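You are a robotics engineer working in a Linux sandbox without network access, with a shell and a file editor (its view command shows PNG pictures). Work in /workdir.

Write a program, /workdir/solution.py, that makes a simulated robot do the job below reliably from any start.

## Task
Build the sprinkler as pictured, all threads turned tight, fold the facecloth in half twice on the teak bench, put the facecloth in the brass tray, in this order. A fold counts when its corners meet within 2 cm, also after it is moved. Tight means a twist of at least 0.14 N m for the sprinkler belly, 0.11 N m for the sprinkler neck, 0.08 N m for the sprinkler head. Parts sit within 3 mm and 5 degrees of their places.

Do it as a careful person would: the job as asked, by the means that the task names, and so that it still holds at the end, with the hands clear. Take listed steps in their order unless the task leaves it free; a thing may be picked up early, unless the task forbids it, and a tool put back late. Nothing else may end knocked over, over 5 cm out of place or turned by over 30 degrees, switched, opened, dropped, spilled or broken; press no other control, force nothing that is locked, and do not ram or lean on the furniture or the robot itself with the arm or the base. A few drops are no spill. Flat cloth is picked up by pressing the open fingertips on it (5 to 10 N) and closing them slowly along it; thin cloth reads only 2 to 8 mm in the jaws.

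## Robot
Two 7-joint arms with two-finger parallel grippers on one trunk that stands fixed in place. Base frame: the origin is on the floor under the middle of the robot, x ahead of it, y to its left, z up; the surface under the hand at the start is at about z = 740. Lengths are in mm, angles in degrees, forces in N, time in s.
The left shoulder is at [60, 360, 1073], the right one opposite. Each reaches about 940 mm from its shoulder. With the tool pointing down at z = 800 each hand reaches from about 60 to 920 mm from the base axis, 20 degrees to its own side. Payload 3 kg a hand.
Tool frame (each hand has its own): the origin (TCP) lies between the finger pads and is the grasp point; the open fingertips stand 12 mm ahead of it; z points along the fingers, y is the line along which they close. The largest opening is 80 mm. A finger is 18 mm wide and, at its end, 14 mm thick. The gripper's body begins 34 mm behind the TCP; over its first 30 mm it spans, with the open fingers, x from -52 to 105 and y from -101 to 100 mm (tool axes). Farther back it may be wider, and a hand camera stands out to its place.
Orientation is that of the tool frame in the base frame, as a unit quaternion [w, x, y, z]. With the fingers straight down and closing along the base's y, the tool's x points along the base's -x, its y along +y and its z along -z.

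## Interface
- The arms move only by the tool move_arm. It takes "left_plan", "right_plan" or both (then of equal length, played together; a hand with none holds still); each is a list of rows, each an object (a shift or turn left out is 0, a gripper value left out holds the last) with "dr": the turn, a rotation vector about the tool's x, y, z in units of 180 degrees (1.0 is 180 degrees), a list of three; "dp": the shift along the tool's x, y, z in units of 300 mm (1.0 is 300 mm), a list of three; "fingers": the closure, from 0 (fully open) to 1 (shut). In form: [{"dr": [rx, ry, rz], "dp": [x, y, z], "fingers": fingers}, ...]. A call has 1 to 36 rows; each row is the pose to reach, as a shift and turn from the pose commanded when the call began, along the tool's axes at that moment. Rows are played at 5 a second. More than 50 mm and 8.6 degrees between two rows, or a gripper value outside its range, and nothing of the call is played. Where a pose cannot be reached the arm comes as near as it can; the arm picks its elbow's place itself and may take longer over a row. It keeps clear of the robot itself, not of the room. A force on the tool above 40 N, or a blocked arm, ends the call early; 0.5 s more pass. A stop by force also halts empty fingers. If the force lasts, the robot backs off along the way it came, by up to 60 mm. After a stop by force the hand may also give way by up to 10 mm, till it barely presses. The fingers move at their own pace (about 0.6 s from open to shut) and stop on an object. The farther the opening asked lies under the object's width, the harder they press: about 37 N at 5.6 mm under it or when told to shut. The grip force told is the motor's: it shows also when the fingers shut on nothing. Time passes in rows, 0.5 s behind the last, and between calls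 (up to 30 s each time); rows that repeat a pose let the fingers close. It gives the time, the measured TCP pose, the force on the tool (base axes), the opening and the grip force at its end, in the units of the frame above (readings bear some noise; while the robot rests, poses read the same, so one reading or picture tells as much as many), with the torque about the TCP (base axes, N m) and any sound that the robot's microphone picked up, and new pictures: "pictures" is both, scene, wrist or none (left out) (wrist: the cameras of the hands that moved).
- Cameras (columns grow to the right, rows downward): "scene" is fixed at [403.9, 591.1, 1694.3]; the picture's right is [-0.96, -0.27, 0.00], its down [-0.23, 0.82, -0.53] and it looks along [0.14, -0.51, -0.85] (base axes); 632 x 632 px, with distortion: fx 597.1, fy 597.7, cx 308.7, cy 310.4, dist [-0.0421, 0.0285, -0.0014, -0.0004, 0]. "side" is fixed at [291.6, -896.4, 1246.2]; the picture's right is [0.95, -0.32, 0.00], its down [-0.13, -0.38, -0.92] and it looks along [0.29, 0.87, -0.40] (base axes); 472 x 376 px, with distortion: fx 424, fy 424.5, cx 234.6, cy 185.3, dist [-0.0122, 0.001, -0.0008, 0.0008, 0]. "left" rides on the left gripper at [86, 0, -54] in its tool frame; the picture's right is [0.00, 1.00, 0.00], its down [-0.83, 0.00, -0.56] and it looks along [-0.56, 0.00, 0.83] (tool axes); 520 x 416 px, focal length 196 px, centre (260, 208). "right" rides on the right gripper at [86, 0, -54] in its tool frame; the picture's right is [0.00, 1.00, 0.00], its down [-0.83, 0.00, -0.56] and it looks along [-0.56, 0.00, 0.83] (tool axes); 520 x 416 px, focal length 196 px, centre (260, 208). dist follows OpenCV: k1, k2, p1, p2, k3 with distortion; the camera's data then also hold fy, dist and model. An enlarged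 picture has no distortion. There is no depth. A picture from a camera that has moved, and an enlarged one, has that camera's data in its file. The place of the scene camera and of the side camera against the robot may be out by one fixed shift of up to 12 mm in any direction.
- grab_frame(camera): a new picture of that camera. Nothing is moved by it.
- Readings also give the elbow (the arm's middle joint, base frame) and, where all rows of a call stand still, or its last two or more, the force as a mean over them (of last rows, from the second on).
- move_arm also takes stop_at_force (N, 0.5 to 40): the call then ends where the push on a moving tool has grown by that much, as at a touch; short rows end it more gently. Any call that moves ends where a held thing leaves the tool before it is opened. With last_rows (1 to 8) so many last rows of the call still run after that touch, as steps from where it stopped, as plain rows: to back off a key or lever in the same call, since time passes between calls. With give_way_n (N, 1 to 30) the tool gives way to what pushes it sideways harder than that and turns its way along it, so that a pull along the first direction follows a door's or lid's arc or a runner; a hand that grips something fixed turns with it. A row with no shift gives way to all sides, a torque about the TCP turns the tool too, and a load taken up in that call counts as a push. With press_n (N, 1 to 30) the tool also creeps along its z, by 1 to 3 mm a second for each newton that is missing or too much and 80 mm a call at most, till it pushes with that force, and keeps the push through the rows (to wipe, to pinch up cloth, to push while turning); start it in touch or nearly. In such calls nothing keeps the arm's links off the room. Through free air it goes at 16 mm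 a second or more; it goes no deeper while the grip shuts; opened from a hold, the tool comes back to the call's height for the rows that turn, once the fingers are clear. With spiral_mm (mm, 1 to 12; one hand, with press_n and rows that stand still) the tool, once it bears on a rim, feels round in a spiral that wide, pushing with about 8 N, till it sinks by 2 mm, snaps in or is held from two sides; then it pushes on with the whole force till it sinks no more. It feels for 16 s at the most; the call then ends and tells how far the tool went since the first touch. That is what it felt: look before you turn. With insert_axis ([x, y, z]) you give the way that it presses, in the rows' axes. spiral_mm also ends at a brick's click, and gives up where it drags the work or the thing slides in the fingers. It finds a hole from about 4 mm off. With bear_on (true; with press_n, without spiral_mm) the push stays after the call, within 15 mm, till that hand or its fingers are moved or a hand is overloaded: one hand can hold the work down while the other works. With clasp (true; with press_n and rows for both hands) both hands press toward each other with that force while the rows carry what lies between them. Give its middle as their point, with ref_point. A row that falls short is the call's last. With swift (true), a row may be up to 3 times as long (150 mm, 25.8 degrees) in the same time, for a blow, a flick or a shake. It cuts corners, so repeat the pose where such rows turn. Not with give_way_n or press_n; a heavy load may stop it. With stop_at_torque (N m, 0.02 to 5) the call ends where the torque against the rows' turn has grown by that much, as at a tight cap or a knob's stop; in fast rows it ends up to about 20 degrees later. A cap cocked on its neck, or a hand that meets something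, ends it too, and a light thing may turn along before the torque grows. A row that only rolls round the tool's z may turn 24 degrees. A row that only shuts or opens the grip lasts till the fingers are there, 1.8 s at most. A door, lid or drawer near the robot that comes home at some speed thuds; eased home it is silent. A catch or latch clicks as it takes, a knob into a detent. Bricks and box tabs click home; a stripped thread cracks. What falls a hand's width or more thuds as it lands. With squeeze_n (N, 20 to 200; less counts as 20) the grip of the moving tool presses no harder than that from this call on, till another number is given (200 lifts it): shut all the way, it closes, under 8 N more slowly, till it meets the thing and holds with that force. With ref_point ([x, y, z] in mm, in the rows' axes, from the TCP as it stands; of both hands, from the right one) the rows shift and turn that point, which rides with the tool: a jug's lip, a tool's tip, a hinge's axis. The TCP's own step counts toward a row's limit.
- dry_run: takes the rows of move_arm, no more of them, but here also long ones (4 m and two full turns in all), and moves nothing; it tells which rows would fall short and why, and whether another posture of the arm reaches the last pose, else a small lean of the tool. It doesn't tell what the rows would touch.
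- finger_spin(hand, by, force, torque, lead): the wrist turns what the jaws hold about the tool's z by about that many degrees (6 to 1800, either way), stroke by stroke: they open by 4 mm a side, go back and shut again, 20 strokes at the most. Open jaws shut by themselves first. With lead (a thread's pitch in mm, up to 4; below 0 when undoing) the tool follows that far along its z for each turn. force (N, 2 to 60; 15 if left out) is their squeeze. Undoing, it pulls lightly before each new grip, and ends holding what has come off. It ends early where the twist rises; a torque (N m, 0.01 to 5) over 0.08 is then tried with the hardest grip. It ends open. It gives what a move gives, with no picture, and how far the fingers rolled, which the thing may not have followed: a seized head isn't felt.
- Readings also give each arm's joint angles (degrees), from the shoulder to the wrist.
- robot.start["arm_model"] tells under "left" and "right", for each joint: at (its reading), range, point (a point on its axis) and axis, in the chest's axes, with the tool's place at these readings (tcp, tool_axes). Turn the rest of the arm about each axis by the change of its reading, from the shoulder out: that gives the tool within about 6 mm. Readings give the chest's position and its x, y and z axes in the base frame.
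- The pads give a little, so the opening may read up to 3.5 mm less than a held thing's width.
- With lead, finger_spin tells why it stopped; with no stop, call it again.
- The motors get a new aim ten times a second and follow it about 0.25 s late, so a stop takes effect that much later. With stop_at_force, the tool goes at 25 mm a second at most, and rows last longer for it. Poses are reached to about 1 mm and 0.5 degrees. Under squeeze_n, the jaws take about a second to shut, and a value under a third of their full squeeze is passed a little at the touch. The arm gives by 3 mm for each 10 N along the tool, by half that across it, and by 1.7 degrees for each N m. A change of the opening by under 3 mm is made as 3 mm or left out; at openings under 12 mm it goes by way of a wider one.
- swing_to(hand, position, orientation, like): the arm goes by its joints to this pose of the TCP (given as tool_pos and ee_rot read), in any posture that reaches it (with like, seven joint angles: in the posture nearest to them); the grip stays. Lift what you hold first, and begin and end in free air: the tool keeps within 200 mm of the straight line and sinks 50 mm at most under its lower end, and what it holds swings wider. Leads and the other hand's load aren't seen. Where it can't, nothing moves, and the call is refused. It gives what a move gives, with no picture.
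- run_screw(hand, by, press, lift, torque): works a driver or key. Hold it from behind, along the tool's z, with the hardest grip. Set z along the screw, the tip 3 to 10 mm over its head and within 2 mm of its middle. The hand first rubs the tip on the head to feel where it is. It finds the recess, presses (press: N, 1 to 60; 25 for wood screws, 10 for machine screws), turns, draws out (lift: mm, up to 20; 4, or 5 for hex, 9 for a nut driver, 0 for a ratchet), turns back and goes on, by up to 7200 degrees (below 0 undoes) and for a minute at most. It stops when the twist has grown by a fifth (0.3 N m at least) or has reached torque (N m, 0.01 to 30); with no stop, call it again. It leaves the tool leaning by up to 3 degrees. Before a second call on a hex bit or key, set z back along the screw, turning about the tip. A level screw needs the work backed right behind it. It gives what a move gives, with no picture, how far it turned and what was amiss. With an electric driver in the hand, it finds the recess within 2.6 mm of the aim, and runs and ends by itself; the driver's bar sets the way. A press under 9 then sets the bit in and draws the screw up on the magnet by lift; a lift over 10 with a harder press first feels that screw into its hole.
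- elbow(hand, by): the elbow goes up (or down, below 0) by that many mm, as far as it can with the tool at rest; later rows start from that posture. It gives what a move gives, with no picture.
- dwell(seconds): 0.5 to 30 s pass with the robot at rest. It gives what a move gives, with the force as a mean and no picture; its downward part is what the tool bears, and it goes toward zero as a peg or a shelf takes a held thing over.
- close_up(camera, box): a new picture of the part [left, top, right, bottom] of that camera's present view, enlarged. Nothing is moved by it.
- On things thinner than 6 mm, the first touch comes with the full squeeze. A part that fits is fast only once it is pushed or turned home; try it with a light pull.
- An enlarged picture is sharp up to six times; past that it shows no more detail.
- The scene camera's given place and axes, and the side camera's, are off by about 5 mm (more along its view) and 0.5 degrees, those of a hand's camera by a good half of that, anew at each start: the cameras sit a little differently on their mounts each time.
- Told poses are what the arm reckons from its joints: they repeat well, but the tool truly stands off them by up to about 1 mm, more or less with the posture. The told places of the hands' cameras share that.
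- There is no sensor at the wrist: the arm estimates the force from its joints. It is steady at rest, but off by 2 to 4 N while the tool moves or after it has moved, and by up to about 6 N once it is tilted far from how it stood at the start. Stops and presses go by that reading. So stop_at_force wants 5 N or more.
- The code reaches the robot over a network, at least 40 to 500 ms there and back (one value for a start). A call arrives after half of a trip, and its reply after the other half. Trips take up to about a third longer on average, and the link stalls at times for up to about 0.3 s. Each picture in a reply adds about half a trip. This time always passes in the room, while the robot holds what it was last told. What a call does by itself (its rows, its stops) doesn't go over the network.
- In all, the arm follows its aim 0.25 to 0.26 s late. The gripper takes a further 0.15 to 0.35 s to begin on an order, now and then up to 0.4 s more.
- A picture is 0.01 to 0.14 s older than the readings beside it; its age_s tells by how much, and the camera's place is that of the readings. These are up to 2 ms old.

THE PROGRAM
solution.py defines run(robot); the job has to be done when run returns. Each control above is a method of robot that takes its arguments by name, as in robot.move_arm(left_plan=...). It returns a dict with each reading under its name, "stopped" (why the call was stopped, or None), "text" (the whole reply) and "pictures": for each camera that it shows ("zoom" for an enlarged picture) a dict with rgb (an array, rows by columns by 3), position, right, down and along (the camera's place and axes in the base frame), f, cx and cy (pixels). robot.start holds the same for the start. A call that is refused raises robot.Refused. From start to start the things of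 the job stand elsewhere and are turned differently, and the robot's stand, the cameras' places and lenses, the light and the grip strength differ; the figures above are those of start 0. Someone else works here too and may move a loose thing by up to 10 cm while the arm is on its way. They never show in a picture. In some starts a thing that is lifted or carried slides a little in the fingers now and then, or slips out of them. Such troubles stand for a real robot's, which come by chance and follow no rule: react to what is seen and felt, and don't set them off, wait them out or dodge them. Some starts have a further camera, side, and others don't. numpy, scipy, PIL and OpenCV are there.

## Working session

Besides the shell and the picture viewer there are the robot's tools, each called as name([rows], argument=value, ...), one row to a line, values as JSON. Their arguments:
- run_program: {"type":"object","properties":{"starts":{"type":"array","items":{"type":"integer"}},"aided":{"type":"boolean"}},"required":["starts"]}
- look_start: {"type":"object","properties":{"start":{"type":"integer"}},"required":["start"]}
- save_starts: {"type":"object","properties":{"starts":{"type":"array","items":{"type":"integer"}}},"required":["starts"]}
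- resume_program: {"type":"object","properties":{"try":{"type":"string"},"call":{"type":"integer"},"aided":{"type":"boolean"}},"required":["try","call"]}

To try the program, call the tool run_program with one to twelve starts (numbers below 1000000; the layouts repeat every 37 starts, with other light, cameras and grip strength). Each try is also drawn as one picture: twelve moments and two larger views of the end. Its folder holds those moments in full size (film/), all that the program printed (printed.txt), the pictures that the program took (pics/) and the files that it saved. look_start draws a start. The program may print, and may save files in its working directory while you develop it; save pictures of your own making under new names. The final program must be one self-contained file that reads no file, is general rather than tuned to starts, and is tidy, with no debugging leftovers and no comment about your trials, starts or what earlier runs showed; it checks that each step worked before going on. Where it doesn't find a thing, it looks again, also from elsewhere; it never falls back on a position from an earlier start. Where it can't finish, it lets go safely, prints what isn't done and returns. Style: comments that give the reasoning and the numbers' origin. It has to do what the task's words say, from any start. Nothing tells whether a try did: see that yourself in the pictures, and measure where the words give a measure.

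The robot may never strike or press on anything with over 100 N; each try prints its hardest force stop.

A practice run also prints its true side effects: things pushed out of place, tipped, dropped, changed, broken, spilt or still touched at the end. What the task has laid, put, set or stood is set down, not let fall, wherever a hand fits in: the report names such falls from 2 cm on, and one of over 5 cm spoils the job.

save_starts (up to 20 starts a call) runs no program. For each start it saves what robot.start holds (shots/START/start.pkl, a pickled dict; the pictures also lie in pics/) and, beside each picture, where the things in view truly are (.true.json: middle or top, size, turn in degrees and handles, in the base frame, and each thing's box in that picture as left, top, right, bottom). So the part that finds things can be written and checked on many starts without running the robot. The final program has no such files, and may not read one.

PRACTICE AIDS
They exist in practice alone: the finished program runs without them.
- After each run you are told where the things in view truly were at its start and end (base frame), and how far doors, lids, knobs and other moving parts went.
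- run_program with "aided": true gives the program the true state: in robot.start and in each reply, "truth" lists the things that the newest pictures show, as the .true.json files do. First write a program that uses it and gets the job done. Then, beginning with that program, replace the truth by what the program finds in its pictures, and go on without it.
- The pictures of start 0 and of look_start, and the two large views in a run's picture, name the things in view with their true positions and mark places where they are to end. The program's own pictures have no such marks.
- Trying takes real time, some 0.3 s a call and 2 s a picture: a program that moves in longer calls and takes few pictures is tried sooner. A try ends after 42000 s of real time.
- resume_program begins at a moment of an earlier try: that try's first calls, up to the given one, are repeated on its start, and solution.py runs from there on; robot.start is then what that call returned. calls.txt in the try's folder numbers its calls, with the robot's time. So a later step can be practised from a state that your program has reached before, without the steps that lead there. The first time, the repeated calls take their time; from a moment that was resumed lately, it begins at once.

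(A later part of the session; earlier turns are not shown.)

run_program(starts=[28,5,10,11,23,35,2,3,24,34,12,16], aided=true)

```text
start 28: the program ran to its end; ended at 161 s after 83 calls; force stops 0; side effects: face towel is still touched; picture: runs/030_start28/film.png
truly, at the start (base frame, mm): sprinkler foot middle [608.0, 149.0, 769.0], turned -88.0 degrees; sieve thimble middle [441.0, 326.0, 752.0], turned 93.0 degrees; petal collar middle [500.0, 202.0, 755.0], turned 129.0 degrees; sprinkler belly middle [706.0, 241.0, 776.0], turned -84.0 degrees; sprinkler neck middle [602.0, 255.0, 761.0], turned 78.0 degrees; sprinkler head middle [527.0, 62.0, 753.0], turned 100.0 degrees; facecloth middle [663.0, -466.0, 762.0], its own corners [[642.0, -361.0, 770.0], [731.0, -375.0, 743.0], [721.0, -416.0, 749.0], [546.0, -491.0, 748.0]], 26% lying open; teak bench top [783.0, 78.0, 740.0], turned -90.0 degrees; towel tray top [603.0, -103.0, 744.0], turned -104.0 degrees; sprinkler board middle [586.0, 211.0, 745.0], turned -88.0 degrees; brass tray middle [603.0, -103.0, 749.0], turned -104.0 degrees; sprinkler leaflet middle [904.0, 132.0, 873.0], turned -94.0 degrees
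truly, at the end (base frame, mm): sprinkler foot middle [608.0, 149.0, 769.0], turned -88.0 degrees; sieve thimble middle [441.0, 326.0, 752.0], turned 93.0 degrees; petal collar middle [500.0, 202.0, 755.0], turned 129.0 degrees; sprinkler belly middle [706.0, 241.0, 776.0], turned -84.0 degrees; sprinkler neck middle [602.0, 255.0, 761.0], turned 78.0 degrees; sprinkler head middle [527.0, 62.0, 753.0], turned 100.0 degrees; facecloth middle [638.0, -344.0, 755.0], its own corners [[808.0, -438.0, 823.0], [814.0, -381.0, 750.0], [476.0, -255.0, 743.0], [479.0, -263.0, 753.0]], 51% lying open; teak bench top [783.0, 78.0, 740.0], turned -90.0 degrees; towel tray top [603.0, -103.0, 744.0], turned -104.0 degrees; brass tray middle [603.0, -103.0, 749.0], turned -104.0 degrees

start 5: the program ran to its end; ended at 116 s after 67 calls; force stops 0; side effects: none; picture: runs/030_start5/film.png
truly, at the start (base frame, mm): sprinkler foot middle [505.0, 362.0, 769.0], turned -36.0 degrees; sieve thimble middle [390.0, 397.0, 762.0], turned -58.0 degrees; petal collar middle [365.0, 320.0, 755.0], turned 34.0 degrees; sprinkler belly middle [569.0, 269.0, 776.0], turned 14.0 degrees; sprinkler neck middle [384.0, 253.0, 761.0], turned 13.0 degrees; sprinkler head middle [302.0, 299.0, 763.0], turned -170.0 degrees; facecloth middle [597.0, -373.0, 760.0], its own corners [[558.0, -281.0, 775.0], [651.0, -269.0, 743.0], [641.0, -330.0, 765.0], [481.0, -411.0, 747.0]], 30% lying open; teak bench top [633.0, 178.0, 740.0], turned -90.0 degrees; towel tray top [452.0, 57.0, 744.0], turned -87.0 degrees; sprinkler leaflet middle [764.0, 133.0, 873.0], turned -81.0 degrees; sprinkler board middle [438.0, 307.0, 745.0], turned -90.0 degrees; brass tray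 middle [452.0, 57.0, 749.0], turned -87.0 degrees
truly, at the end (base frame, mm): sprinkler foot middle [505.0, 362.0, 769.0], turned -36.0 degrees; sieve thimble middle [390.0, 397.0, 762.0], turned -58.0 degrees; petal collar middle [365.0, 320.0, 755.0], turned 34.0 degrees; sprinkler belly middle [569.0, 269.0, 776.0], turned 14.0 degrees; sprinkler neck middle [384.0, 253.0, 761.0], turned 13.0 degrees; sprinkler head middle [302.0, 299.0, 763.0], turned -170.0 degrees; facecloth middle [641.0, -267.0, 756.0], its own corners [[633.0, -272.0, 763.0], [640.0, -381.0, 744.0], [566.0, -338.0, 767.0], [548.0, -357.0, 758.0]], 31% lying open; teak bench top [633.0, 178.0, 740.0], turned -90.0 degrees; towel tray top [452.0, 57.0, 744.0], turned -87.0 degrees; brass tray middle [452.0, 57.0, 749.0], turned -87.0 degrees; sprinkler leaflet middle [764.0, 133.0, 873.0], turned -81.0 degrees

start 10: the program ran to its end; ended at 177 s after 90 calls; force stops 0; side effects: none; picture: runs/030_start10/film.png
truly, at the start (base frame, mm): sprinkler foot middle [508.0, 195.0, 769.0], turned -90.0 degrees; sieve thimble middle [374.0, 358.0, 762.0], turned 14.0 degrees; petal collar middle [423.0, 178.0, 755.0], turned 12.0 degrees; sprinkler belly middle [605.0, 258.0, 776.0], turned 52.0 degrees; sprinkler neck middle [510.0, 294.0, 761.0], turned -36.0 degrees; sprinkler head middle [374.0, 280.0, 763.0], turned -147.0 degrees; facecloth middle [660.0, -343.0, 761.0], its own corners [[595.0, -261.0, 769.0], [679.0, -233.0, 743.0], [692.0, -277.0, 746.0], [563.0, -405.0, 745.0]], 27% lying open; teak bench top [683.0, 128.0, 740.0], turned -90.0 degrees; towel tray top [525.0, -38.0, 744.0], turned -89.0 degrees; sprinkler board middle [488.0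, 257.0, 745.0], turned -90.0 degrees; brass tray middle [525.0, -38.0, 749.0], turned -89.0 degrees; sprinkler leaflet middle [797.0, 40.0, 873.0], turned -95.0 degrees
truly, at the end (base frame, mm): sprinkler foot middle [508.0, 195.0, 769.0], turned -90.0 degrees; sieve thimble middle [374.0, 358.0, 762.0], turned 14.0 degrees; petal collar middle [423.0, 178.0, 755.0], turned 12.0 degrees; sprinkler belly middle [605.0, 258.0, 776.0], turned 52.0 degrees; sprinkler neck middle [510.0, 294.0, 761.0], turned -36.0 degrees; sprinkler head middle [374.0, 280.0, 763.0], turned -147.0 degrees; facecloth middle [684.0, -294.0, 762.0], its own corners [[829.0, -380.0, 747.0], [783.0, -275.0, 752.0], [556.0, -246.0, 749.0], [578.0, -146.0, 743.0]], 35% lying open; teak bench top [683.0, 128.0, 740.0], turned -90.0 degrees; towel tray top [525.0, -38.0, 744.0], turned -89.0 degrees; brass tray middle [525.0, -38.0, 749.0], turned -89.0 degrees; sprinkler leaflet middle [799.0, 43.0, 873.0], turned -95.0 degrees

start 11: the program ran to its end; ended at 91 s after 51 calls; force stops 2, the hardest at 86 N; side effects: towel tray is still touched; picture: runs/030_start11/film.png
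truly, at the start (base frame, mm): sprinkler foot middle [416.0, 247.0, 769.0], turned 89.0 degrees; sieve thimble middle [275.0, 377.0, 749.0], turned 77.0 degrees; petal collar middle [345.0, 300.0, 755.0], turned 78.0 degrees; sprinkler belly middle [560.0, 372.0, 776.0], turned 62.0 degrees; sprinkler neck middle [486.0, 349.0, 761.0], turned 49.0 degrees; sprinkler head middle [248.0, 256.0, 753.0], turned -29.0 degrees; facecloth middle [504.0, -325.0, 761.0], its own corners [[499.0, -218.0, 770.0], [587.0, -252.0, 743.0], [562.0, -296.0, 749.0], [380.0, -331.0, 747.0]], 26% lying open; teak bench top [633.0, 178.0, 740.0], turned -90.0 degrees; towel tray top [452.0, -3.0, 744.0], turned -86.0 degrees; sprinkler board middle [438.0, 307.0, 745.0], turned -90.0 degrees; sprinkler leaflet middle [791.0, 184.0, 873.0], turned -91.0 degrees; brass tray middle [452.0, -3.0, 749.0], turned -86.0 degrees
truly, at the end (base frame, mm): sprinkler foot middle [416.0, 247.0, 769.0], turned 89.0 degrees; sieve thimble middle [275.0, 377.0, 749.0], turned 77.0 degrees; petal collar middle [345.0, 300.0, 755.0], turned 78.0 degrees; sprinkler belly middle [560.0, 372.0, 776.0], turned 62.0 degrees; sprinkler neck middle [486.0, 349.0, 761.0], turned 49.0 degrees; sprinkler head middle [248.0, 256.0, 753.0], turned -29.0 degrees; facecloth middle [504.0, -325.0, 761.0], its own corners [[499.0, -218.0, 770.0], [587.0, -252.0, 743.0], [562.0, -296.0, 749.0], [380.0, -331.0, 747.0]], 26% lying open; teak bench top [633.0, 178.0, 740.0], turned -90.0 degrees; towel tray top [455.0, -5.0, 744.0], turned -86.0 degrees; brass tray middle [455.0, -5.0, 749.0], turned -86.0 degrees; sprinkler leaflet middle [791.0, 184.0, 873.0], turned -91.0 degrees

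start 23: the program ran to its end; ended at 151 s after 90 calls; force stops 0; side effects: none; picture: runs/030_start23/film.png
truly, at the start (base frame, mm): sprinkler foot middle [429.0, 280.0, 769.0], turned 86.0 degrees; sieve thimble middle [283.0, 267.0, 749.0], turned -78.0 degrees; petal collar middle [375.0, 349.0, 755.0], turned -92.0 degrees; sprinkler belly middle [530.0, 311.0, 776.0], turned -92.0 degrees; sprinkler neck middle [407.0, 398.0, 761.0], turned -53.0 degrees; sprinkler head middle [310.0, 507.0, 753.0], turned -9.0 degrees; facecloth middle [564.0, -273.0, 761.0], its own corners [[520.0, -177.0, 775.0], [616.0, -169.0, 743.0], [592.0, -229.0, 766.0], [452.0, -315.0, 747.0]], 29% lying open; teak bench top [633.0, 228.0, 740.0], turned -90.0 degrees; towel tray top [411.0, 95.0, 744.0], turned -89.0 degrees; sprinkler board middle [445.0, 356.0, 745.0], turned -89.0 degrees; brass tray middle [411.0, 95.0, 749.0], turned -89.0 degrees; sprinkler leaflet middle [757.0, 225.0, 873.0], turned -90.0 degrees
truly, at the end (base frame, mm): sprinkler foot middle [429.0, 280.0, 769.0], turned 86.0 degrees; sieve thimble middle [283.0, 267.0, 749.0], turned -78.0 degrees; petal collar middle [375.0, 349.0, 755.0], turned -92.0 degrees; sprinkler belly middle [530.0, 311.0, 776.0], turned -92.0 degrees; sprinkler neck middle [407.0, 398.0, 761.0], turned -53.0 degrees; sprinkler head middle [310.0, 507.0, 753.0], turned -9.0 degrees; facecloth middle [597.0, -192.0, 756.0], its own corners [[729.0, -271.0, 743.0], [666.0, -240.0, 743.0], [447.0, -169.0, 749.0], [480.0, -106.0, 743.0]], 42% lying open; teak bench top [633.0, 228.0, 740.0], turned -90.0 degrees; towel tray top [411.0, 95.0, 744.0], turned -89.0 degrees; brass tray middle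 [411.0, 95.0, 749.0], turned -89.0 degrees

start 35: the program ran to its end; ended at 251 s after 118 calls; force stops 0; side effects: none; picture: runs/030_start35/film.png
truly, at the start (base frame, mm): sprinkler foot middle [517.0, 328.0, 769.0], turned 78.0 degrees; sieve thimble middle [376.0, 404.0, 749.0], turned -92.0 degrees; petal collar middle [401.0, 474.0, 751.0], turned 124.0 degrees; sprinkler belly middle [641.0, 440.0, 776.0], turned 64.0 degrees; sprinkler neck middle [656.0, 350.0, 761.0], turned 32.0 degrees; sprinkler head middle [542.0, 511.0, 753.0], turned -156.0 degrees; facecloth middle [706.0, -310.0, 762.0], its own corners [[689.0, -210.0, 770.0], [774.0, -217.0, 743.0], [768.0, -267.0, 745.0], [584.0, -333.0, 749.0]], 27% lying open; teak bench top [733.0, 228.0, 740.0], turned -90.0 degrees; towel tray top [529.0, 85.0, 744.0], turned -83.0 degrees; sprinkler board middle [538.0, 357.0, 745.0], turned -90.0 degrees; brass tray middle [529.0, 85.0, 749.0], turned -83.0 degrees; sprinkler leaflet middle [846.0, 201.0, 873.0], turned -85.0 degrees
truly, at the end (base frame, mm): sprinkler foot middle [517.0, 328.0, 769.0], turned 78.0 degrees; sieve thimble middle [376.0, 404.0, 749.0], turned -92.0 degrees; petal collar middle [401.0, 474.0, 751.0], turned 124.0 degrees; sprinkler belly middle [641.0, 440.0, 776.0], turned 64.0 degrees; sprinkler neck middle [656.0, 350.0, 761.0], turned 32.0 degrees; sprinkler head middle [542.0, 511.0, 753.0], turned -156.0 degrees; facecloth middle [570.0, 81.0, 761.0], its own corners [[504.0, 62.0, 747.0], [568.0, 63.0, 775.0], [555.0, -12.0, 748.0], [556.0, -19.0, 766.0]], 32% lying open; teak bench top [733.0, 228.0, 740.0], turned -90.0 degrees; towel tray top [529.0, 85.0, 744.0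], turned -83.0 degrees; brass tray middle [529.0, 85.0, 749.0], turned -83.0 degrees; sprinkler board middle [538.0, 357.0, 745.0], turned -90.0 degrees; sprinkler leaflet middle [846.0, 201.0, 873.0], turned -85.0 degrees

start 2: the program ran to its end; ended at 0 s after 0 calls; force stops 0; side effects: none; picture: runs/030_start2/film.png
truly, at the start (base frame, mm): sprinkler foot middle [518.0, 261.0, 769.0], turned 10.0 degrees; sieve thimble middle [394.0, 394.0, 762.0], turned 51.0 degrees; petal collar middle [397.0, 349.0, 755.0], turned -93.0 degrees; sprinkler belly middle [638.0, 362.0, 786.0], turned -90.0 degrees; sprinkler neck middle [660.0, 236.0, 761.0], turned -8.0 degrees; sprinkler head middle [472.0, 376.0, 763.0], turned -154.0 degrees; facecloth middle [687.0, -294.0, 759.0], its own corners [[634.0, -196.0, 760.0], [725.0, -187.0, 743.0], [728.0, -241.0, 753.0], [582.0, -333.0, 750.0]], 28% lying open; teak bench top [733.0, 178.0, 740.0], turned -90.0 degrees; towel tray top [535.0, 10.0, 744.0], turned -75.0 degrees; sprinkler board middle [538.0, 307.0, 745.0], turned -90.0 degrees; brass tray middle [535.0, 10.0, 749.0], turned -75.0 degrees
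truly, at the end (base frame, mm): sprinkler foot middle [518.0, 261.0, 769.0], turned 10.0 degrees; sieve thimble middle [394.0, 394.0, 762.0], turned 51.0 degrees; petal collar middle [397.0, 349.0, 755.0], turned -93.0 degrees; sprinkler belly middle [638.0, 362.0, 786.0], turned -90.0 degrees; sprinkler neck middle [660.0, 236.0, 761.0], turned -8.0 degrees; sprinkler head middle [472.0, 376.0, 763.0], turned -154.0 degrees; facecloth middle [687.0, -294.0, 759.0], its own corners [[634.0, -196.0, 760.0], [725.0, -187.0, 743.0], [728.0, -241.0, 753.0], [582.0, -333.0, 750.0]], 28% lying open; teak bench top [733.0, 178.0, 740.0], turned -90.0 degrees; towel tray top [535.0, 10.0, 744.0], turned -75.0 degrees; sprinkler board middle [538.0, 307.0, 745.0], turned -90.0 degrees; brass tray middle [535.0, 10.0, 749.0], turned -75.0 degrees

start 3: the program ran to its end; ended at 242 s after 118 calls; force stops 0; side effects: none; picture: runs/030_start3/film.png
truly, at the start (base frame, mm): sprinkler foot middle [574.0, 222.0, 769.0], turned 83.0 degrees; sieve thimble middle [436.0, 353.0, 762.0], turned -24.0 degrees; petal collar middle [395.0, 175.0, 751.0], turned -55.0 degrees; sprinkler belly middle [660.0, 301.0, 776.0], turned -102.0 degrees; sprinkler neck middle [514.0, 320.0, 761.0], turned -154.0 degrees; sprinkler head middle [405.0, 266.0, 763.0], turned -143.0 degrees; facecloth middle [720.0, -393.0, 761.0], its own corners [[650.0, -307.0, 765.0], [737.0, -280.0, 743.0], [749.0, -327.0, 748.0], [624.0, -464.0, 745.0]], 27% lying open; teak bench top [733.0, 128.0, 740.0], turned -90.0 degrees; towel tray top [544.0, -35.0, 744.0], turned -72.0 degrees; sprinkler board middle [550.0, 270.0, 745.0], turned -89.0 degrees; brass tray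 middle [544.0, -35.0, 749.0], turned -72.0 degrees; sprinkler leaflet middle [862.0, 198.0, 873.0], turned -86.0 degrees
truly, at the end (base frame, mm): sprinkler foot middle [574.0, 222.0, 769.0], turned 83.0 degrees; sieve thimble middle [436.0, 353.0, 762.0], turned -24.0 degrees; petal collar middle [395.0, 175.0, 751.0], turned -55.0 degrees; sprinkler belly middle [660.0, 301.0, 776.0], turned -102.0 degrees; sprinkler neck middle [514.0, 320.0, 761.0], turned -154.0 degrees; sprinkler head middle [405.0, 266.0, 763.0], turned -143.0 degrees; facecloth middle [570.0, -52.0, 759.0], its own corners [[391.0, 3.0, 749.0], [590.0, 84.0, 747.0], [560.0, -145.0, 743.0], [682.0, -114.0, 751.0]], 39% lying open; teak bench top [733.0, 128.0, 740.0], turned -90.0 degrees; towel tray top [544.0, -35.0, 744.0], turned -72.0 degrees; brass tray middle [544.0, -35.0, 749.0], turned -72.0 degrees; sprinkler board middle [550.0, 270.0, 745.0], turned -89.0 degrees; sprinkler leaflet middle [862.0, 198.0, 873.0], turned -86.0 degrees

start 24: the program ran to its end; ended at 211 s after 118 calls; force stops 0; side effects: none; picture: runs/030_start24/film.png
truly, at the start (base frame, mm): sprinkler foot middle [603.0, 161.0, 769.0], turned -86.0 degrees; sieve thimble middle [473.0, 315.0, 762.0], turned 81.0 degrees; petal collar middle [520.0, 194.0, 755.0], turned -91.0 degrees; sprinkler belly middle [699.0, 233.0, 776.0], turned 47.0 degrees; sprinkler neck middle [575.0, 251.0, 761.0], turned 111.0 degrees; sprinkler head middle [452.0, 208.0, 763.0], turned 163.0 degrees; facecloth middle [718.0, -418.0, 760.0], its own corners [[652.0, -339.0, 772.0], [733.0, -302.0, 743.0], [764.0, -351.0, 743.0], [622.0, -501.0, 749.0]], 29% lying open; teak bench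 top [783.0, 78.0, 740.0], turned -90.0 degrees; towel tray top [585.0, -97.0, 744.0], turned -110.0 degrees; sprinkler board middle [579.0, 222.0, 745.0], turned -86.0 degrees; sprinkler leaflet middle [929.0, 87.0, 873.0], turned -89.0 degrees; brass tray middle [585.0, -97.0, 749.0], turned -110.0 degrees
truly, at the end (base frame, mm): sprinkler foot middle [603.0, 161.0, 769.0], turned -86.0 degrees; sieve thimble middle [473.0, 315.0, 762.0], turned 81.0 degrees; petal collar middle [520.0, 194.0, 755.0], turned -91.0 degrees; sprinkler belly middle [699.0, 233.0, 776.0], turned 47.0 degrees; sprinkler neck middle [575.0, 251.0, 761.0], turned 111.0 degrees; sprinkler head middle [452.0, 208.0, 763.0], turned 163.0 degrees; facecloth middle [592.0, -162.0, 759.0], its own corners [[522.0, -38.0, 747.0], [598.0, -72.0, 753.0], [498.0, -249.0, 743.0], [514.0, -267.0, 750.0]], 35% lying open; teak bench top [783.0, 78.0, 740.0], turned -90.0 degrees; towel tray top [585.0, -97.0, 744.0], turned -110.0 degrees; brass tray middle [585.0, -97.0, 749.0], turned -110.0 degrees; sprinkler board middle [579.0, 222.0, 745.0], turned -86.0 degrees; sprinkler leaflet middle [929.0, 87.0, 873.0], turned -89.0 degrees

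start 34: the program ran to its end; ended at 55 s after 26 calls; force stops 0; side effects: none; picture: runs/030_start34/film.png
truly, at the start (base frame, mm): sprinkler foot middle [470.0, 163.0, 769.0], turned -2.0 degrees; sieve thimble middle [416.0, 244.0, 762.0], turned -71.0 degrees; petal collar middle [442.0, 318.0, 754.0], turned 23.0 degrees; sprinkler belly middle [590.0, 237.0, 776.0], turned 0.0 degrees; sprinkler neck middle [493.0, 244.0, 761.0], turned -150.0 degrees; sprinkler head middle [575.0, 334.0, 752.0], turned -1.0 degrees; facecloth middle [683.0, -428.0, 761.0], its own corners [[614.0, -324.0, 756.0], [735.0, -326.0, 743.0], [727.0, -366.0, 748.0], [571.0, -472.0, 752.0]], 27% lying open; teak bench top [683.0, 78.0, 740.0], turned -90.0 degrees; towel tray top [500.0, -78.0, 744.0], turned -110.0 degrees; sprinkler leaflet middle [797.0, 102.0, 873.0], turned -90.0 degrees; sprinkler board middle [496.0, 206.0, 745.0], turned -89.0 degrees; brass tray middle [500.0, -78.0, 749.0], turned -110.0 degrees
truly, at the end (base frame, mm): sprinkler foot middle [470.0, 163.0, 769.0], turned -2.0 degrees; sieve thimble middle [416.0, 244.0, 762.0], turned -71.0 degrees; petal collar middle [442.0, 318.0, 754.0], turned 23.0 degrees; sprinkler belly middle [590.0, 237.0, 776.0], turned 0.0 degrees; sprinkler neck middle [493.0, 244.0, 761.0], turned -150.0 degrees; sprinkler head middle [575.0, 334.0, 752.0], turned -1.0 degrees; facecloth middle [490.0, -411.0, 760.0], its own corners [[480.0, -287.0, 743.0], [477.0, -346.0, 788.0], [497.0, -328.0, 743.0], [490.0, -481.0, 743.0]], 24% lying open; teak bench top [683.0, 78.0, 740.0], turned -90.0 degrees; towel tray top [500.0, -78.0, 744.0], turned -110.0 degrees; brass tray middle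 [500.0, -78.0, 749.0], turned -110.0 degrees; sprinkler leaflet middle [797.0, 102.0, 873.0], turned -90.0 degrees; sprinkler board middle [496.0, 206.0, 745.0], turned -89.0 degrees

start 12: the program ran to its end; ended at 168 s after 83 calls; force stops 0; side effects: face towel is still touched; picture: runs/030_start12/film.png
truly, at the start (base frame, mm): sprinkler foot middle [460.0, 154.0, 769.0], turned 162.0 degrees; sieve thimble middle [349.0, 272.0, 762.0], turned -113.0 degrees; petal collar middle [545.0, 327.0, 750.0], turned 149.0 degrees; sprinkler belly middle [597.0, 175.0, 776.0], turned 95.0 degrees; sprinkler neck middle [449.0, 240.0, 761.0], turned -167.0 degrees; sprinkler head middle [343.0, 118.0, 763.0], turned 119.0 degrees; facecloth middle [591.0, -431.0, 761.0], its own corners [[513.0, -338.0, 764.0], [612.0, -318.0, 743.0], [612.0, -373.0, 750.0], [495.0, -483.0, 743.0]], 28% lying open; teak bench top [683.0, 78.0, 740.0], turned -90.0 degrees; towel tray top [496.0, -64.0, 744.0], turned -81.0 degrees; sprinkler board middle [488.0, 207.0, 745.0], turned -90.0 degrees; brass tray middle [496.0, -64.0, 749.0], turned -81.0 degrees; sprinkler leaflet middle [827.0, 47.0, 873.0], turned -98.0 degrees
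truly, at the end (base frame, mm): sprinkler foot middle [460.0, 154.0, 769.0], turned 162.0 degrees; sieve thimble middle [349.0, 272.0, 762.0], turned -113.0 degrees; petal collar middle [545.0, 327.0, 750.0], turned 149.0 degrees; sprinkler belly middle [597.0, 175.0, 776.0], turned 95.0 degrees; sprinkler neck middle [449.0, 240.0, 761.0], turned -167.0 degrees; sprinkler head middle [343.0, 118.0, 763.0], turned 119.0 degrees; facecloth middle [517.0, -443.0, 774.0], its own corners [[709.0, -467.0, 753.0], [700.0, -495.0, 833.0], [323.0, -450.0, 744.0], [327.0, -369.0, 769.0]], 28% lying open; teak bench top [683.0, 78.0, 740.0], turned -90.0 degrees; towel tray top [496.0, -64.0, 744.0], turned -81.0 degrees; brass tray middle [496.0, -64.0, 749.0], turned -81.0 degrees; yellow t-shirt middle [701.0, -928.0, 766.0], its own corners (two of the hem, then the upper outer ends) [[718.0, -936.0, 741.0], [684.0, -878.0, 741.0], [662.0, -842.0, 745.0], [767.0, -1001.0, 741.0]], the middle of its top edge [700.0, -813.0, 741.0], 24% lying open

start 16: the program ran to its end; ended at 167 s after 90 calls; force stops 0; side effects: none; picture: runs/030_start16/film.png
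truly, at the start (base frame, mm): sprinkler foot middle [445.0, 194.0, 769.0], turned -90.0 degrees; sieve thimble middle [354.0, 310.0, 762.0], turned -123.0 degrees; petal collar middle [349.0, 164.0, 755.0], turned -148.0 degrees; sprinkler belly middle [471.0, 320.0, 776.0], turned 66.0 degrees; sprinkler neck middle [515.0, 213.0, 765.0], turned -154.0 degrees; sprinkler head middle [278.0, 408.0, 753.0], turned 52.0 degrees; facecloth middle [566.0, -425.0, 760.0], its own corners [[510.0, -325.0, 763.0], [603.0, -316.0, 743.0], [597.0, -358.0, 751.0], [468.0, -459.0, 743.0]], 28% lying open; teak bench top [633.0, 128.0, 740.0], turned -90.0 degrees; towel tray top [457.0, -3.0, 744.0], turned -95.0 degrees; sprinkler leaflet middle [772.0, 159.0, 873.0], turned -100.0 degrees; brass tray middle [457.0, -3.0, 749.0], turned -95.0 degrees; sprinkler board middle [424.0, 256.0, 745.0], turned -90.0 degrees
truly, at the end (base frame, mm): sprinkler foot middle [445.0, 194.0, 769.0], turned -90.0 degrees; sieve thimble middle [354.0, 310.0, 762.0], turned -123.0 degrees; petal collar middle [349.0, 164.0, 755.0], turned -148.0 degrees; sprinkler belly middle [471.0, 320.0, 776.0], turned 66.0 degrees; sprinkler neck middle [515.0, 213.0, 765.0], turned -154.0 degrees; sprinkler head middle [278.0, 408.0, 753.0], turned 52.0 degrees; facecloth middle [479.0, -261.0, 746.0], its own corners [[674.0, -294.0, 743.0], [638.0, -395.0, 743.0], [267.0, -275.0, 743.0], [309.0, -158.0, 744.0]], 59% lying open; teak bench top [633.0, 128.0, 740.0], turned -90.0 degrees; towel tray top [457.0, -3.0, 744.0], turned -95.0 degrees; brass tray middle [457.0, -3.0, 749.0], turned -95.0 degrees
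```

```bash
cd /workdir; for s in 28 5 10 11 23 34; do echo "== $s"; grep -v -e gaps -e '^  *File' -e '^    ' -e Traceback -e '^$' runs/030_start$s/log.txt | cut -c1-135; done
```

```text
== 28
   0 #1 start [[642 -361 770] [731 -375 743] [721 -416 749] [546 -491 748]] open 0.26 top 802
   0 #1 layout 28 {'rel': (26, 26), 'f2': (30, 17, 36), 'tr': (40, 18, 40)}
  10 #6 mount left [0.38 0.05 -3.1] [0.04 -0.1 0.27] 0.72
  18 #11 mount right [-1 2.3 -4.5] [-0.04 -0.05 0.01] 0.59
  26 #16 corner [1.5 -1.5 -3] 33 0.82
  36 #20 pinched right 18.1 16.9 16.4 w 3.4
  49 #25 hang -60 [[-20 -52 -254] [-4 1 -15] [43 81 -378] [-4 -28 -488]]
  79 #46 hang 150 [[-32 -68 -242] [-6 1 -16] [34 93 -377] [-1 -22 -491]]
  87 #49 turned 20 [[599 -465 1077] [578 -410 1313] [601 -307 952] [586 -420 838]] open 0.13 top 1323
  94 #54 left w 2.7
  94 #54 A [464 -224.1 740] yR -569
 103 #57 stretched [[862 -298 795] [831 -315 1044] [487 -190 1061] [484 -183 784]] open 0.17 top 1061
 114 #62 pass1 [[845 -353 744] [814 -399 757] [450 -269 749] [477 -202 744]] open 0.63 top 761
 114 #63   tail left [4.5 -27.2] err [-0.18 -1.9 4] 0 0.98
 114 #64   tail right [2 -11.9] err [-0.06 -2.7 4] -3 0.97
 114 #64 span 397.9
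 132 #69 pinched left 16 15.4 15.4 w 4.2
 143 #73 pinched right 16.2 15.2 15.4 w 3.6
 152 #77 hung [[846 -321 1041] [855 -332 803] [476 -252 776] [480 -188 1040]] open 0.18 top 1051
 157 #80 tail [[797 -457 861] [814 -381 750] [476 -255 743] [430 -327 860]] open 0.5 top 871
 157 #81   tail left [16.1 -34.6] err [-5.7 -59.5 3] 0 0.93
 157 #82   tail right [-15.6 18.5] err [1.8 -9.3 10] -30 0.66
 160 #83    ! [stopped in row 5 (left hand): the held thing left the tool; the commanded pose is now the measured one]
<run_path>.Mishap: stopped in row 5 (left hand): the held thing left the tool; the commanded pose is now the measured one
== 5
   0 #1 start [[558 -281 775] [651 -269 743] [641 -330 765] [481 -411 747]] open 0.3 top 800
   0 #1 layout 5 {'rel': (17, 20), 'f2': (30, 17, 36), 'tr': (40, 32, 36)}
   8 #6 mount left [1.2 2.3 1.8] [-0.09 0.06 -0.11] 0.72
  15 #11 mount right [-1.6 0.78 -4.5] [0.05 -0.1 -0] 0.61
  24 #16 corner [0.5 -1.5 -3] 45 0.91
  34 #20 pinched right 16.9 16.4 15.7 w 4.5
  47 #25 hang -60 [[15 77 -248] [-3 2 -22] [-53 48 -361] [52 -46 -479]]
  72 #46 hang 150 [[-21 61 -254] [-23 8 -17] [-57 -36 -386] [59 -5 -486]]
  84 #50 turned -95 [[493 -337 1086] [442 -283 1317] [466 -237 942] [377 -329 842]] open 0.14 top 1325
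  90 #55 left w 0
  90 #55 A [314 -98.8 740] yR -469
 102 #59 stretched [[601 -228 836] [697 -204 1052] [557 -342 767] [549 -355 763]] open 0.26 top 1057
 112 #64 pass1 [[633 -272 763] [640 -381 744] [566 -338 767] [548 -357 758]] open 0.31 top 788
 112 #65   tail left [-37.2 47] err [-345.3 -115.5 18] -30 0.01
 112 #66   tail right [-30.8 -49.5] err [10.2 -103.1 23] 9 0.59
 112 #66 span 120.2
 116 #67    ! [left hand out of reach, approached as far as the arm can: row 4 (row 4: the arm would meet the other arm; short by 26.0 
<run_path>.Mishap: a pose was out of reach
== 10
   0 #1 start [[595 -261 769] [679 -233 743] [692 -277 746] [563 -405 745]] open 0.27 top 795
   0 #1 layout 10 {'rel': (26, 26), 'f2': (50, 17, 36), 'tr': (68, 32, 36)}
  10 #6 mount left [2.4 -1.5 -1.8] [0.27 0.19 -0.38] 0.72
  18 #11 mount right [1.2 0.96 2.8] [0.18 0.12 0.3] 0.63
  27 #16 corner [0 -2 -3] 60 0.97
  43 #20 pinched right 19.3 18.5 17 w 4.8
  56 #25 hang -60 [[3 -50 -265] [10 13 -25] [77 61 -350] [10 -28 -471]]
  85 #46 hang 150 [[9 -55 -264] [9 10 -28] [51 82 -352] [18 -32 -473]]
  92 #49 turned 31 [[515 -401 1066] [489 -343 1304] [475 -268 978] [522 -382 859]] open 0.13 top 1327
 100 #54 left w 2.6
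 100 #54 A [364 -182.1 740] yR -519
 107 #57 stretched [[750 -260 785] [705 -280 1038] [388 -148 1062] [376 -134 786]] open 0.18 top 1062
 118 #62 pass1 [[742 -290 745] [706 -379 760] [341 -251 749] [367 -158 743]] open 0.69 top 761
 118 #63   tail left [-7.8 -25.9] err [-2.4 -2.2 3] 3 0.99
 118 #64   tail right [-9.4 -30.1] err [-1.5 -2.2 5] 0 0.99
 118 #64 span 398.5
 132 #69 pinched left 29.8 20.9 15.5 w 0
 147 #73 pinched right 16.7 15.9 16.1 w 5.9
 154 #77 hung [[749 -279 1041] [782 -296 807] [556 -246 749] [581 -148 743]] open 0.28 top 1050
 160 #80 tail [[699 -416 861] [770 -319 757] [556 -246 749] [578 -146 743]] open 0.31 top 871
 160 #81   tail left [2.2 -59.8] err [-200.1 -54.2 9] 30 0.01
 160 #82   tail right [24.3 -29.6] err [-4 -19.4 17] -30 0.7
 166 #84 placed [[841 -369 756] [784 -274 752] [556 -246 749] [578 -146 743]] open 0.34 top 811
 166 #85 push 0.4 1.4
 175 #88 fold1 [[829 -380 747] [783 -275 752] [556 -246 749] [578 -146 743]] open 0.35 top 809
 175 #89 ERR1 [-11.5 -101.7 77.4 84.5]
 176 #90    ! [left hand out of reach, approached as far as the arm can: row 1 (row 1: the arm would meet the other arm; short by 36.0 
<run_path>.Mishap: a pose was out of reach
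== 11
   0 #1 start [[499 -218 770] [587 -252 743] [562 -296 749] [380 -331 747]] open 0.26 top 806
   0 #1 layout 11 {'rel': (17, 20), 'f2': (50, 17, 36), 'tr': (40, 18, 40)}
   8 #6 mount left [0.14 -1.3 5.7] [0.09 -0.05 -0.18] 0.72
  16 #11 mount right [1.3 -0.81 4.1] [0.11 0.16 0.03] 0.61
  25 #16 corner [-178.5 -234.5 -3] 132 0.46
  35 #20    ! [stopped in row 7 (right hand): the force on the tool passed its limit at 49 N (the readings are from after the stop); th
  35 #20 pinched right 12.5 12.5 12.5 w 5.5
  48 #25 hang -60 [[-46 102 -560] [27 161 -587] [53 117 -581] [-8 -58 -583]]
  76 #46 hang 150 [[-11 -111 -560] [-104 -126 -587] [-104 -75 -581] [36 46 -583]]
  88 #50 turned -95 [[499 -218 770] [587 -252 743] [562 -296 749] [380 -331 747]] open 0.26 top 806
  91 #51    ! [stopped in row 9 (left hand): the force on the tool passed its limit at 86 N (the readings are from after the stop); the
<run_path>.Mishap: stopped in row 9 (left hand): the force on the tool passed its limit at 86 N (the readings are from after the stop);
== 23
   0 #1 start [[520 -177 775] [616 -169 743] [592 -229 766] [452 -315 747]] open 0.29 top 804
   0 #1 layout 23 {'rel': (26, 26), 'f2': (70, 17, 36), 'tr': (40, 32, 36)}
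   8 #6 mount left [-0.36 1 -4.4] [-0.22 -0.03 0.1] 0.69
  17 #11 mount right [-0.55 -0.08 1.8] [0.18 0.03 0.03] 0.59
  26 #16 corner [1 -0.5 -3] 45 0.73
  36 #20 pinched right 18.5 17.4 16.9 w 4.1
  48 #25 hang -60 [[-23 55 -244] [1 8 -24] [-5 -84 -356] [19 26 -473]]
  72 #46 hang 150 [[-33 50 -246] [-3 6 -24] [44 -83 -361] [0 22 -474]]
  75 #49 turned 151 [[440 -319 1085] [434 -266 1306] [450 -169 970] [422 -276 857]] open 0.13 top 1323
  82 #54 left w 2.9
  82 #54 A [314 -72.4 740] yR -419
  88 #57 stretched [[726 -166 807] [676 -167 1036] [338 -39 1054] [344 -65 776]] open 0.15 top 1054
  97 #62 pass1 [[709 -203 743] [662 -272 760] [287 -171 750] [337 -90 743]] open 0.66 top 774
  97 #63   tail left [23.2 -37.2] err [-4.4 -45.8 3] -3 0.95
  97 #64   tail right [17.2 -14.2] err [1.3 -1.9 3] -30 0.94
  97 #64 span 390.2
 112 #69 pinched left 19.2 18.6 18.6 w 1.2
 126 #73 pinched right 16.6 15.7 15.8 w 5.2
 134 #77 hung [[690 -167 1035] [734 -208 814] [438 -175 749] [480 -106 743]] open 0.32 top 1046
 138 #80 tail [[640 -302 855] [666 -240 743] [443 -172 749] [480 -106 743]] open 0.4 top 866
 138 #81   tail left [-30.9 51.1] err [-186.2 1.7 9] -30 0
 138 #82   tail right [30.2 -4.6] err [42.1 -41.7 3] -30 0.81
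 142 #84 placed [[731 -287 752] [666 -240 743] [447 -169 749] [480 -106 743]] open 0.41 top 798
 142 #85 push 1.3 0.9
 148 #88 fold1 [[729 -271 743] [666 -240 743] [447 -169 749] [480 -106 743]] open 0.42 top 797
 148 #89 ERR1 [13.2 -69.9 69.3 11.3]
 151 #90    ! [left hand out of reach, approached as far as the arm can: row 4 (row 4: the arm would meet the other arm; short by 37.0 
<run_path>.Mishap: a pose was out of reach
== 34
   0 #1 start [[614 -324 756] [735 -326 743] [727 -366 748] [571 -472 752]] open 0.27 top 793
   0 #1 layout 34 {'rel': (17, 20), 'f2': (50, 17, 36), 'tr': (40, 18, 40)}
   8 #6 mount left [2.3 -2 2.1] [0.22 0.11 0.2] 0.71
  16 #11 mount right [2.6 -0.28 -5.3] [0.11 0.18 -0.01] 0.63
  26 #16 corner [1 -1 -3] 42 0.97
  40 #20 pinched right 17.2 15.9 15.8 w 6.6
  53 #25 hang -60 [[12 81 -249] [-1 4 -21] [-55 40 -360] [46 -40 -482]]
  55 #26    ! [stopped in row 6 (right hand): the held thing left the tool; the commanded pose is now the measured one]
<run_path>.Mishap: stopped in row 6 (right hand): the held thing left the tool; the commanded pose is now the measured one
```

```bash
cd /workdir && for s in 35 3 24 12 16; do echo "== $s"; grep -v -e gaps -e '^  *File' -e '^    ' -e Traceback -e '^$' -e mount -e ' start ' -e 'hang -60' -e ' A \[' -e turned runs/030_start$s/log.txt | cut -c5-125; done; tail -3 runs/030_start2/log.txt
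```

```text
== 35
 #1 layout 35 {'rel': (17, 20), 'f2': (70, 17, 36), 'tr': (68, 32, 36)}
 #16 corner [1.5 -3.5 -3] 33 0.96
 #20 pinched right 18.3 17.9 16.8 w 4.6
 #46 hang 150 [[6 -48 -264] [8 10 -27] [53 80 -354] [16 -34 -472]]
 #54 left w 2.6
 #57 stretched [[799 -171 785] [754 -182 1037] [439 -53 1057] [432 -31 779]] open 0.18 top 1057
 #62 pass1 [[793 -201 744] [756 -278 760] [393 -150 749] [424 -51 743]] open 0.69 top 760
 #63   tail left [-2.4 -37.4] err [-0.1 -1.7 3] 0 0.98
 #64   tail right [-5.4 -23.6] err [-1.1 -2.6 4] -3 0.98
 #64 span 397.3
 #69 pinched left 16 15 15.4 w 4.8
 #73 pinched right 16.4 15.7 16.2 w 6
 #77 hung [[798 -181 1036] [797 -181 796] [420 -68 795] [427 -47 1037]] open 0.13 top 1051
 #80 tail [[750 -317 856] [782 -228 743] [415 -86 743] [378 -187 857]] open 0.57 top 872
 #81   tail left [4.1 -41.4] err [2.9 -41.7 3] -6 0.97
 #82   tail right [-4.6 -30.2] err [0.78 -38.4 3] 0 0.97
 #84 placed [[777 -242 746] [782 -228 742] [415 -86 742] [408 -102 746]] open 0.5 top 764
 #85 push 2.7 3.9
 #88 fold1 [[779 -234 754] [782 -227 743] [416 -84 743] [415 -92 755]] open 0.52 top 763
 #89 ERR1 [2 7.8 -0.27 7.6]
 #97 pinched right 19.4 18.5 18.6 w 4.6
 #99 mid [[624 -182 910] [633 -292 748] [420 -86 743] [420 -96 753]] open 0.36 top 910
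 #101 placed [[459 -112 791] [549 -274 748] [420 -86 743] [418 -94 754]] open 0.29 top 791
 #105 fold2 [[412 -89 777] [550 -274 747] [420 -86 743] [418 -94 754]] open 0.3 top 790
 #105 ERR2 [[-6.4 5.7] [189.1 128.4] [0 0] [1 8.2]] 230.8
 #110 pinched right 26.3 25.1 23 w 5.8
 #112 lifted [[516 -287 863] [548 -269 883] [441 -99 743] [438 -107 754]] open 0.27 top 997
 #118 tray [[504 62 747] [568 63 775] [555 -12 748] [556 -19 766]] open 0.32 top 789
 #118 ERR3 [[-28 -20] [36 -27] [14 -99] [14 -107]] 96.3
== 3
 #1 layout 3 {'rel': (17, 20), 'f2': (45, 30, 32), 'tr': (40, 32, 36)}
 #16 corner [4 -1.5 -3] 57 0.97
 #20 pinched right 19.7 18 17.6 w 6.2
 #46 hang 150 [[26 61 -243] [-7 0 -17] [-62 57 -372] [23 -41 -489]]
 #54 left w 3.1
 #57 stretched [[798 -331 802] [782 -304 1043] [436 -179 1065] [434 -172 787]] open 0.17 top 1065
 #62 pass1 [[784 -367 744] [747 -457 755] [376 -328 768] [418 -210 743]] open 0.53 top 768
 #63   tail left [4.1 -6.3] err [1.2 -2.6 3] -3 0.99
 #64   tail right [0.01 17.6] err [-0.54 -1.1 4] -3 0.99
 #64 span 396.6
 #69 pinched left 16.1 15.1 15.2 w 4
 #73 pinched right 18.4 16.9 16.9 w 6.2
 #77 hung [[797 -307 1034] [797 -302 793] [417 -192 796] [428 -176 1037]] open 0.12 top 1048
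 #80 tail [[746 -444 854] [780 -346 751] [407 -219 743] [377 -315 858]] open 0.53 top 869
 #81   tail left [-4.6 4.9] err [-0.27 -3.7 3] 0 0.98
 #82   tail right [-11 -4] err [-0.62 -4.3 11] 3 0.98
 #84 placed [[773 -355 745] [782 -346 746] [407 -219 743] [402 -232 747]] open 0.48 top 762
 #85 push 1.4 4.5
 #88 fold1 [[775 -340 743] [776 -356 750] [403 -229 743] [408 -220 748]] open 0.51 top 760
 #89 ERR1 [1.8 -10.1 -6.1 -14.8]
 #97 pinched right 21.5 20.6 20.2 w 7.4
 #99 mid [[592 -281 918] [715 -286 743] [403 -229 743] [408 -220 748]] open 0.39 top 918
 #101 placed [[430 -231 793] [650 -245 743] [403 -229 743] [407 -220 748]] open 0.35 top 793
 #105 fold2 [[412 -217 756] [650 -245 743] [403 -229 743] [407 -220 748]] open 0.35 top 782
 #105 ERR2 [[4.7 -14.3] [239.1 -64.1] [0 0] [0.9 -9.8]] 247.5
 #110 pinched right 28.9 28.2 29.1 w 7.4
 #112 lifted [[574 -252 944] [620 -270 836] [455 -240 743] [509 -232 744]] open 0.22 top 998
 #118 tray [[391 3 749] [590 84 747] [560 -145 743] [682 -114 751]] open 0.39 top 790
 #118 ERR3 [[-134 83] [81 99] [-19 -110] [107 -118]] 313.6
== 24
 #1 layout 24 {'rel': (26, 26), 'f2': (30, 17, 36), 'tr': (68, 32, 36)}
 #16 corner [2.5 -1 -3] 63 0.86
 #20 pinched right 18.8 17.1 16.4 w 4
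 #46 hang 150 [[25 27 -246] [-7 0 -17] [-47 79 -370] [23 -41 -489]]
 #54 left w 2.8
 #57 stretched [[858 -310 794] [834 -303 1043] [489 -176 1064] [485 -173 785]] open 0.14 top 1064
 #62 pass1 [[849 -334 744] [817 -394 758] [448 -274 749] [472 -208 744]] open 0.65 top 761
 #63   tail left [6.5 -4] err [-0.4 0.36 4] 3 0.98
 #64   tail right [2.4 -15.3] err [-1.9 -0.38 4] 0 0.98
 #64 span 396.1
 #69 pinched left 16.5 15.9 15.7 w 4.4
 #73 pinched right 16.8 15.8 16 w 6.4
 #77 hung [[849 -306 1036] [843 -310 794] [469 -186 793] [478 -171 1035]] open 0.13 top 1052
 #80 tail [[801 -442 856] [826 -354 743] [460 -226 743] [429 -309 856]] open 0.54 top 872
 #81   tail left [-2.1 -23.2] err [-3.9 -39.9 3] 6 0.91
 #82   tail right [-8.3 -27.3] err [2.1 -39.1 3] -3 0.97
 #84 placed [[823 -378 752] [826 -354 743] [460 -226 743] [449 -250 753]] open 0.52 top 768
 #85 push 2.2 0.1
 #88 fold1 [[826 -367 751] [826 -354 743] [460 -226 743] [454 -234 750]] open 0.52 top 765
 #89 ERR1 [-3 9.5 4.3 12.3]
 #97 pinched right 20.2 18.6 18.7 w 8.4
 #99 mid [[647 -297 907] [689 -334 896] [466 -225 743] [466 -234 751]] open 0.31 top 910
 #101 placed [[490 -241 782] [507 -239 823] [464 -225 743] [463 -229 753]] open 0.24 top 823
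 #105 fold2 [[440 -219 756] [484 -162 773] [464 -225 743] [464 -228 752]] open 0.28 top 782
 #105 ERR2 [[-24.6 2.3] [-1.9 -66.1] [0 0] [0.99 2.8]] 72
 #110 pinched right 27.8 26.5 25.8 w 4
 #112 lifted [[512 -384 911] [477 -319 892] [466 -224 743] [464 -229 753]] open 0.21 top 998
 #118 tray [[522 -38 747] [598 -72 753] [498 -249 743] [514 -267 750]] open 0.35 top 795
 #118 ERR3 [[-79 34] [4 28] [-30 -173] [-9 -184]] 229.1
== 12
 #1 layout 12 {'rel': (26, 26), 'f2': (70, 17, 36), 'tr': (40, 32, 36)}
 #16 corner [2.5 0 -3] 57 0.81
 #20 pinched right 18.5 17.4 16.5 w 5.9
 #46 hang 150 [[39 61 -239] [-6 2 -20] [-14 98 -383] [-20 -58 -492]]
 #54 left w 3.2
 #57 stretched [[734 -362 799] [734 -325 1041] [388 -197 1075] [378 -192 796]] open 0.15 top 1075
 #62 pass1 [[726 -386 743] [715 -408 758] [352 -274 749] [358 -242 743]] open 0.57 top 758
 #63   tail left [-3 -21.3] err [-1.1 -33.7 3] 0 0.97
 #64   tail right [-4.2 -16] err [2.6 -37.9 3] -3 0.98
 #64 span 395.2
 #69 pinched left 20.2 19.2 19.2 w 6.7
 #73 pinched right 20.7 19.5 22.6 w 6.4
 #77 hung [[751 -318 966] [744 -329 1049] [383 -300 897] [378 -186 969]] open 0.3 top 1050
 #80 tail [[704 -453 786] [696 -465 869] [330 -441 743] [328 -333 788]] open 0.31 top 869
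 #81   tail left [20.5 56.4] err [-19.4 -152.7 3] 3 0
 #82   tail right [-27 52.9] err [-19.1 -53.5 129] -3 0.05
 #83    ! [left hand out of reach, approached as far as the arm can: row 10 (row 10: the arm is stretched; short by 6.0 m
_path>.Mishap: a pose was out of reach
== 16
 #1 layout 16 {'rel': (17, 20), 'f2': (45, 30, 32), 'tr': (68, 32, 36)}
 #16 corner [3.5 -1.5 -3] 45 0.88
 #20 pinched right 19.1 17.8 16.8 w 5.3
 #46 hang 150 [[22 69 -245] [-1 0 -18] [-63 56 -374] [24 -55 -489]]
 #54 left w 3.1
 #57 stretched [[682 -274 795] [676 -233 1044] [337 -108 1070] [327 -104 792]] open 0.17 top 1070
 #62 pass1 [[680 -285 743] [634 -403 743] [267 -275 743] [311 -143 743]] open 0.63 top 768
 #63   tail left [-1.9 -36] err [0.7 -37.6 3] 0 0.98
 #64   tail right [-8 -30.6] err [-0.64 -39.4 3] 0 0.97
 #64 span 395.4
 #69 pinched left 19.2 18.2 17.7 w 0
 #73 pinched right 19.2 18 18.1 w 0
 #77 hung [[674 -294 743] [634 -402 743] [267 -275 743] [309 -158 744]] open 0.6 top 769
 #80 tail [[674 -294 743] [634 -402 743] [267 -275 743] [309 -158 744]] open 0.6 top 769
 #81   tail left [3.1 -26.7] err [1.9 -167.3 3] -3 0.9
 #82   tail right [-10.5 -20.1] err [0.01 -154.6 3] 0 0.95
 #84 placed [[674 -294 743] [635 -403 743] [267 -275 743] [309 -158 744]] open 0.6 top 769
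 #85 push -0.3 1.5
 #88 fold1 [[674 -294 743] [638 -395 743] [267 -275 743] [309 -158 744]] open 0.59 top 769
 #89 ERR1 [1.4 -124.3 0.99 -107.2]
 #90    ! [left hand out of reach, approached as far as the arm can: row 3 (row 3: the arm would meet the other arm; shor
_path>.Mishap: a pose was out of reach
                                                           ~^^^^^^^^^^^
KeyError: 'leaflet'
```

```bash
cd /workdir && python3 tools/m.py 6 266 030_start28:17~25 030_start10:17~25 030_start23:17~25 030_start35:17~25
```

```text
(no output)
```

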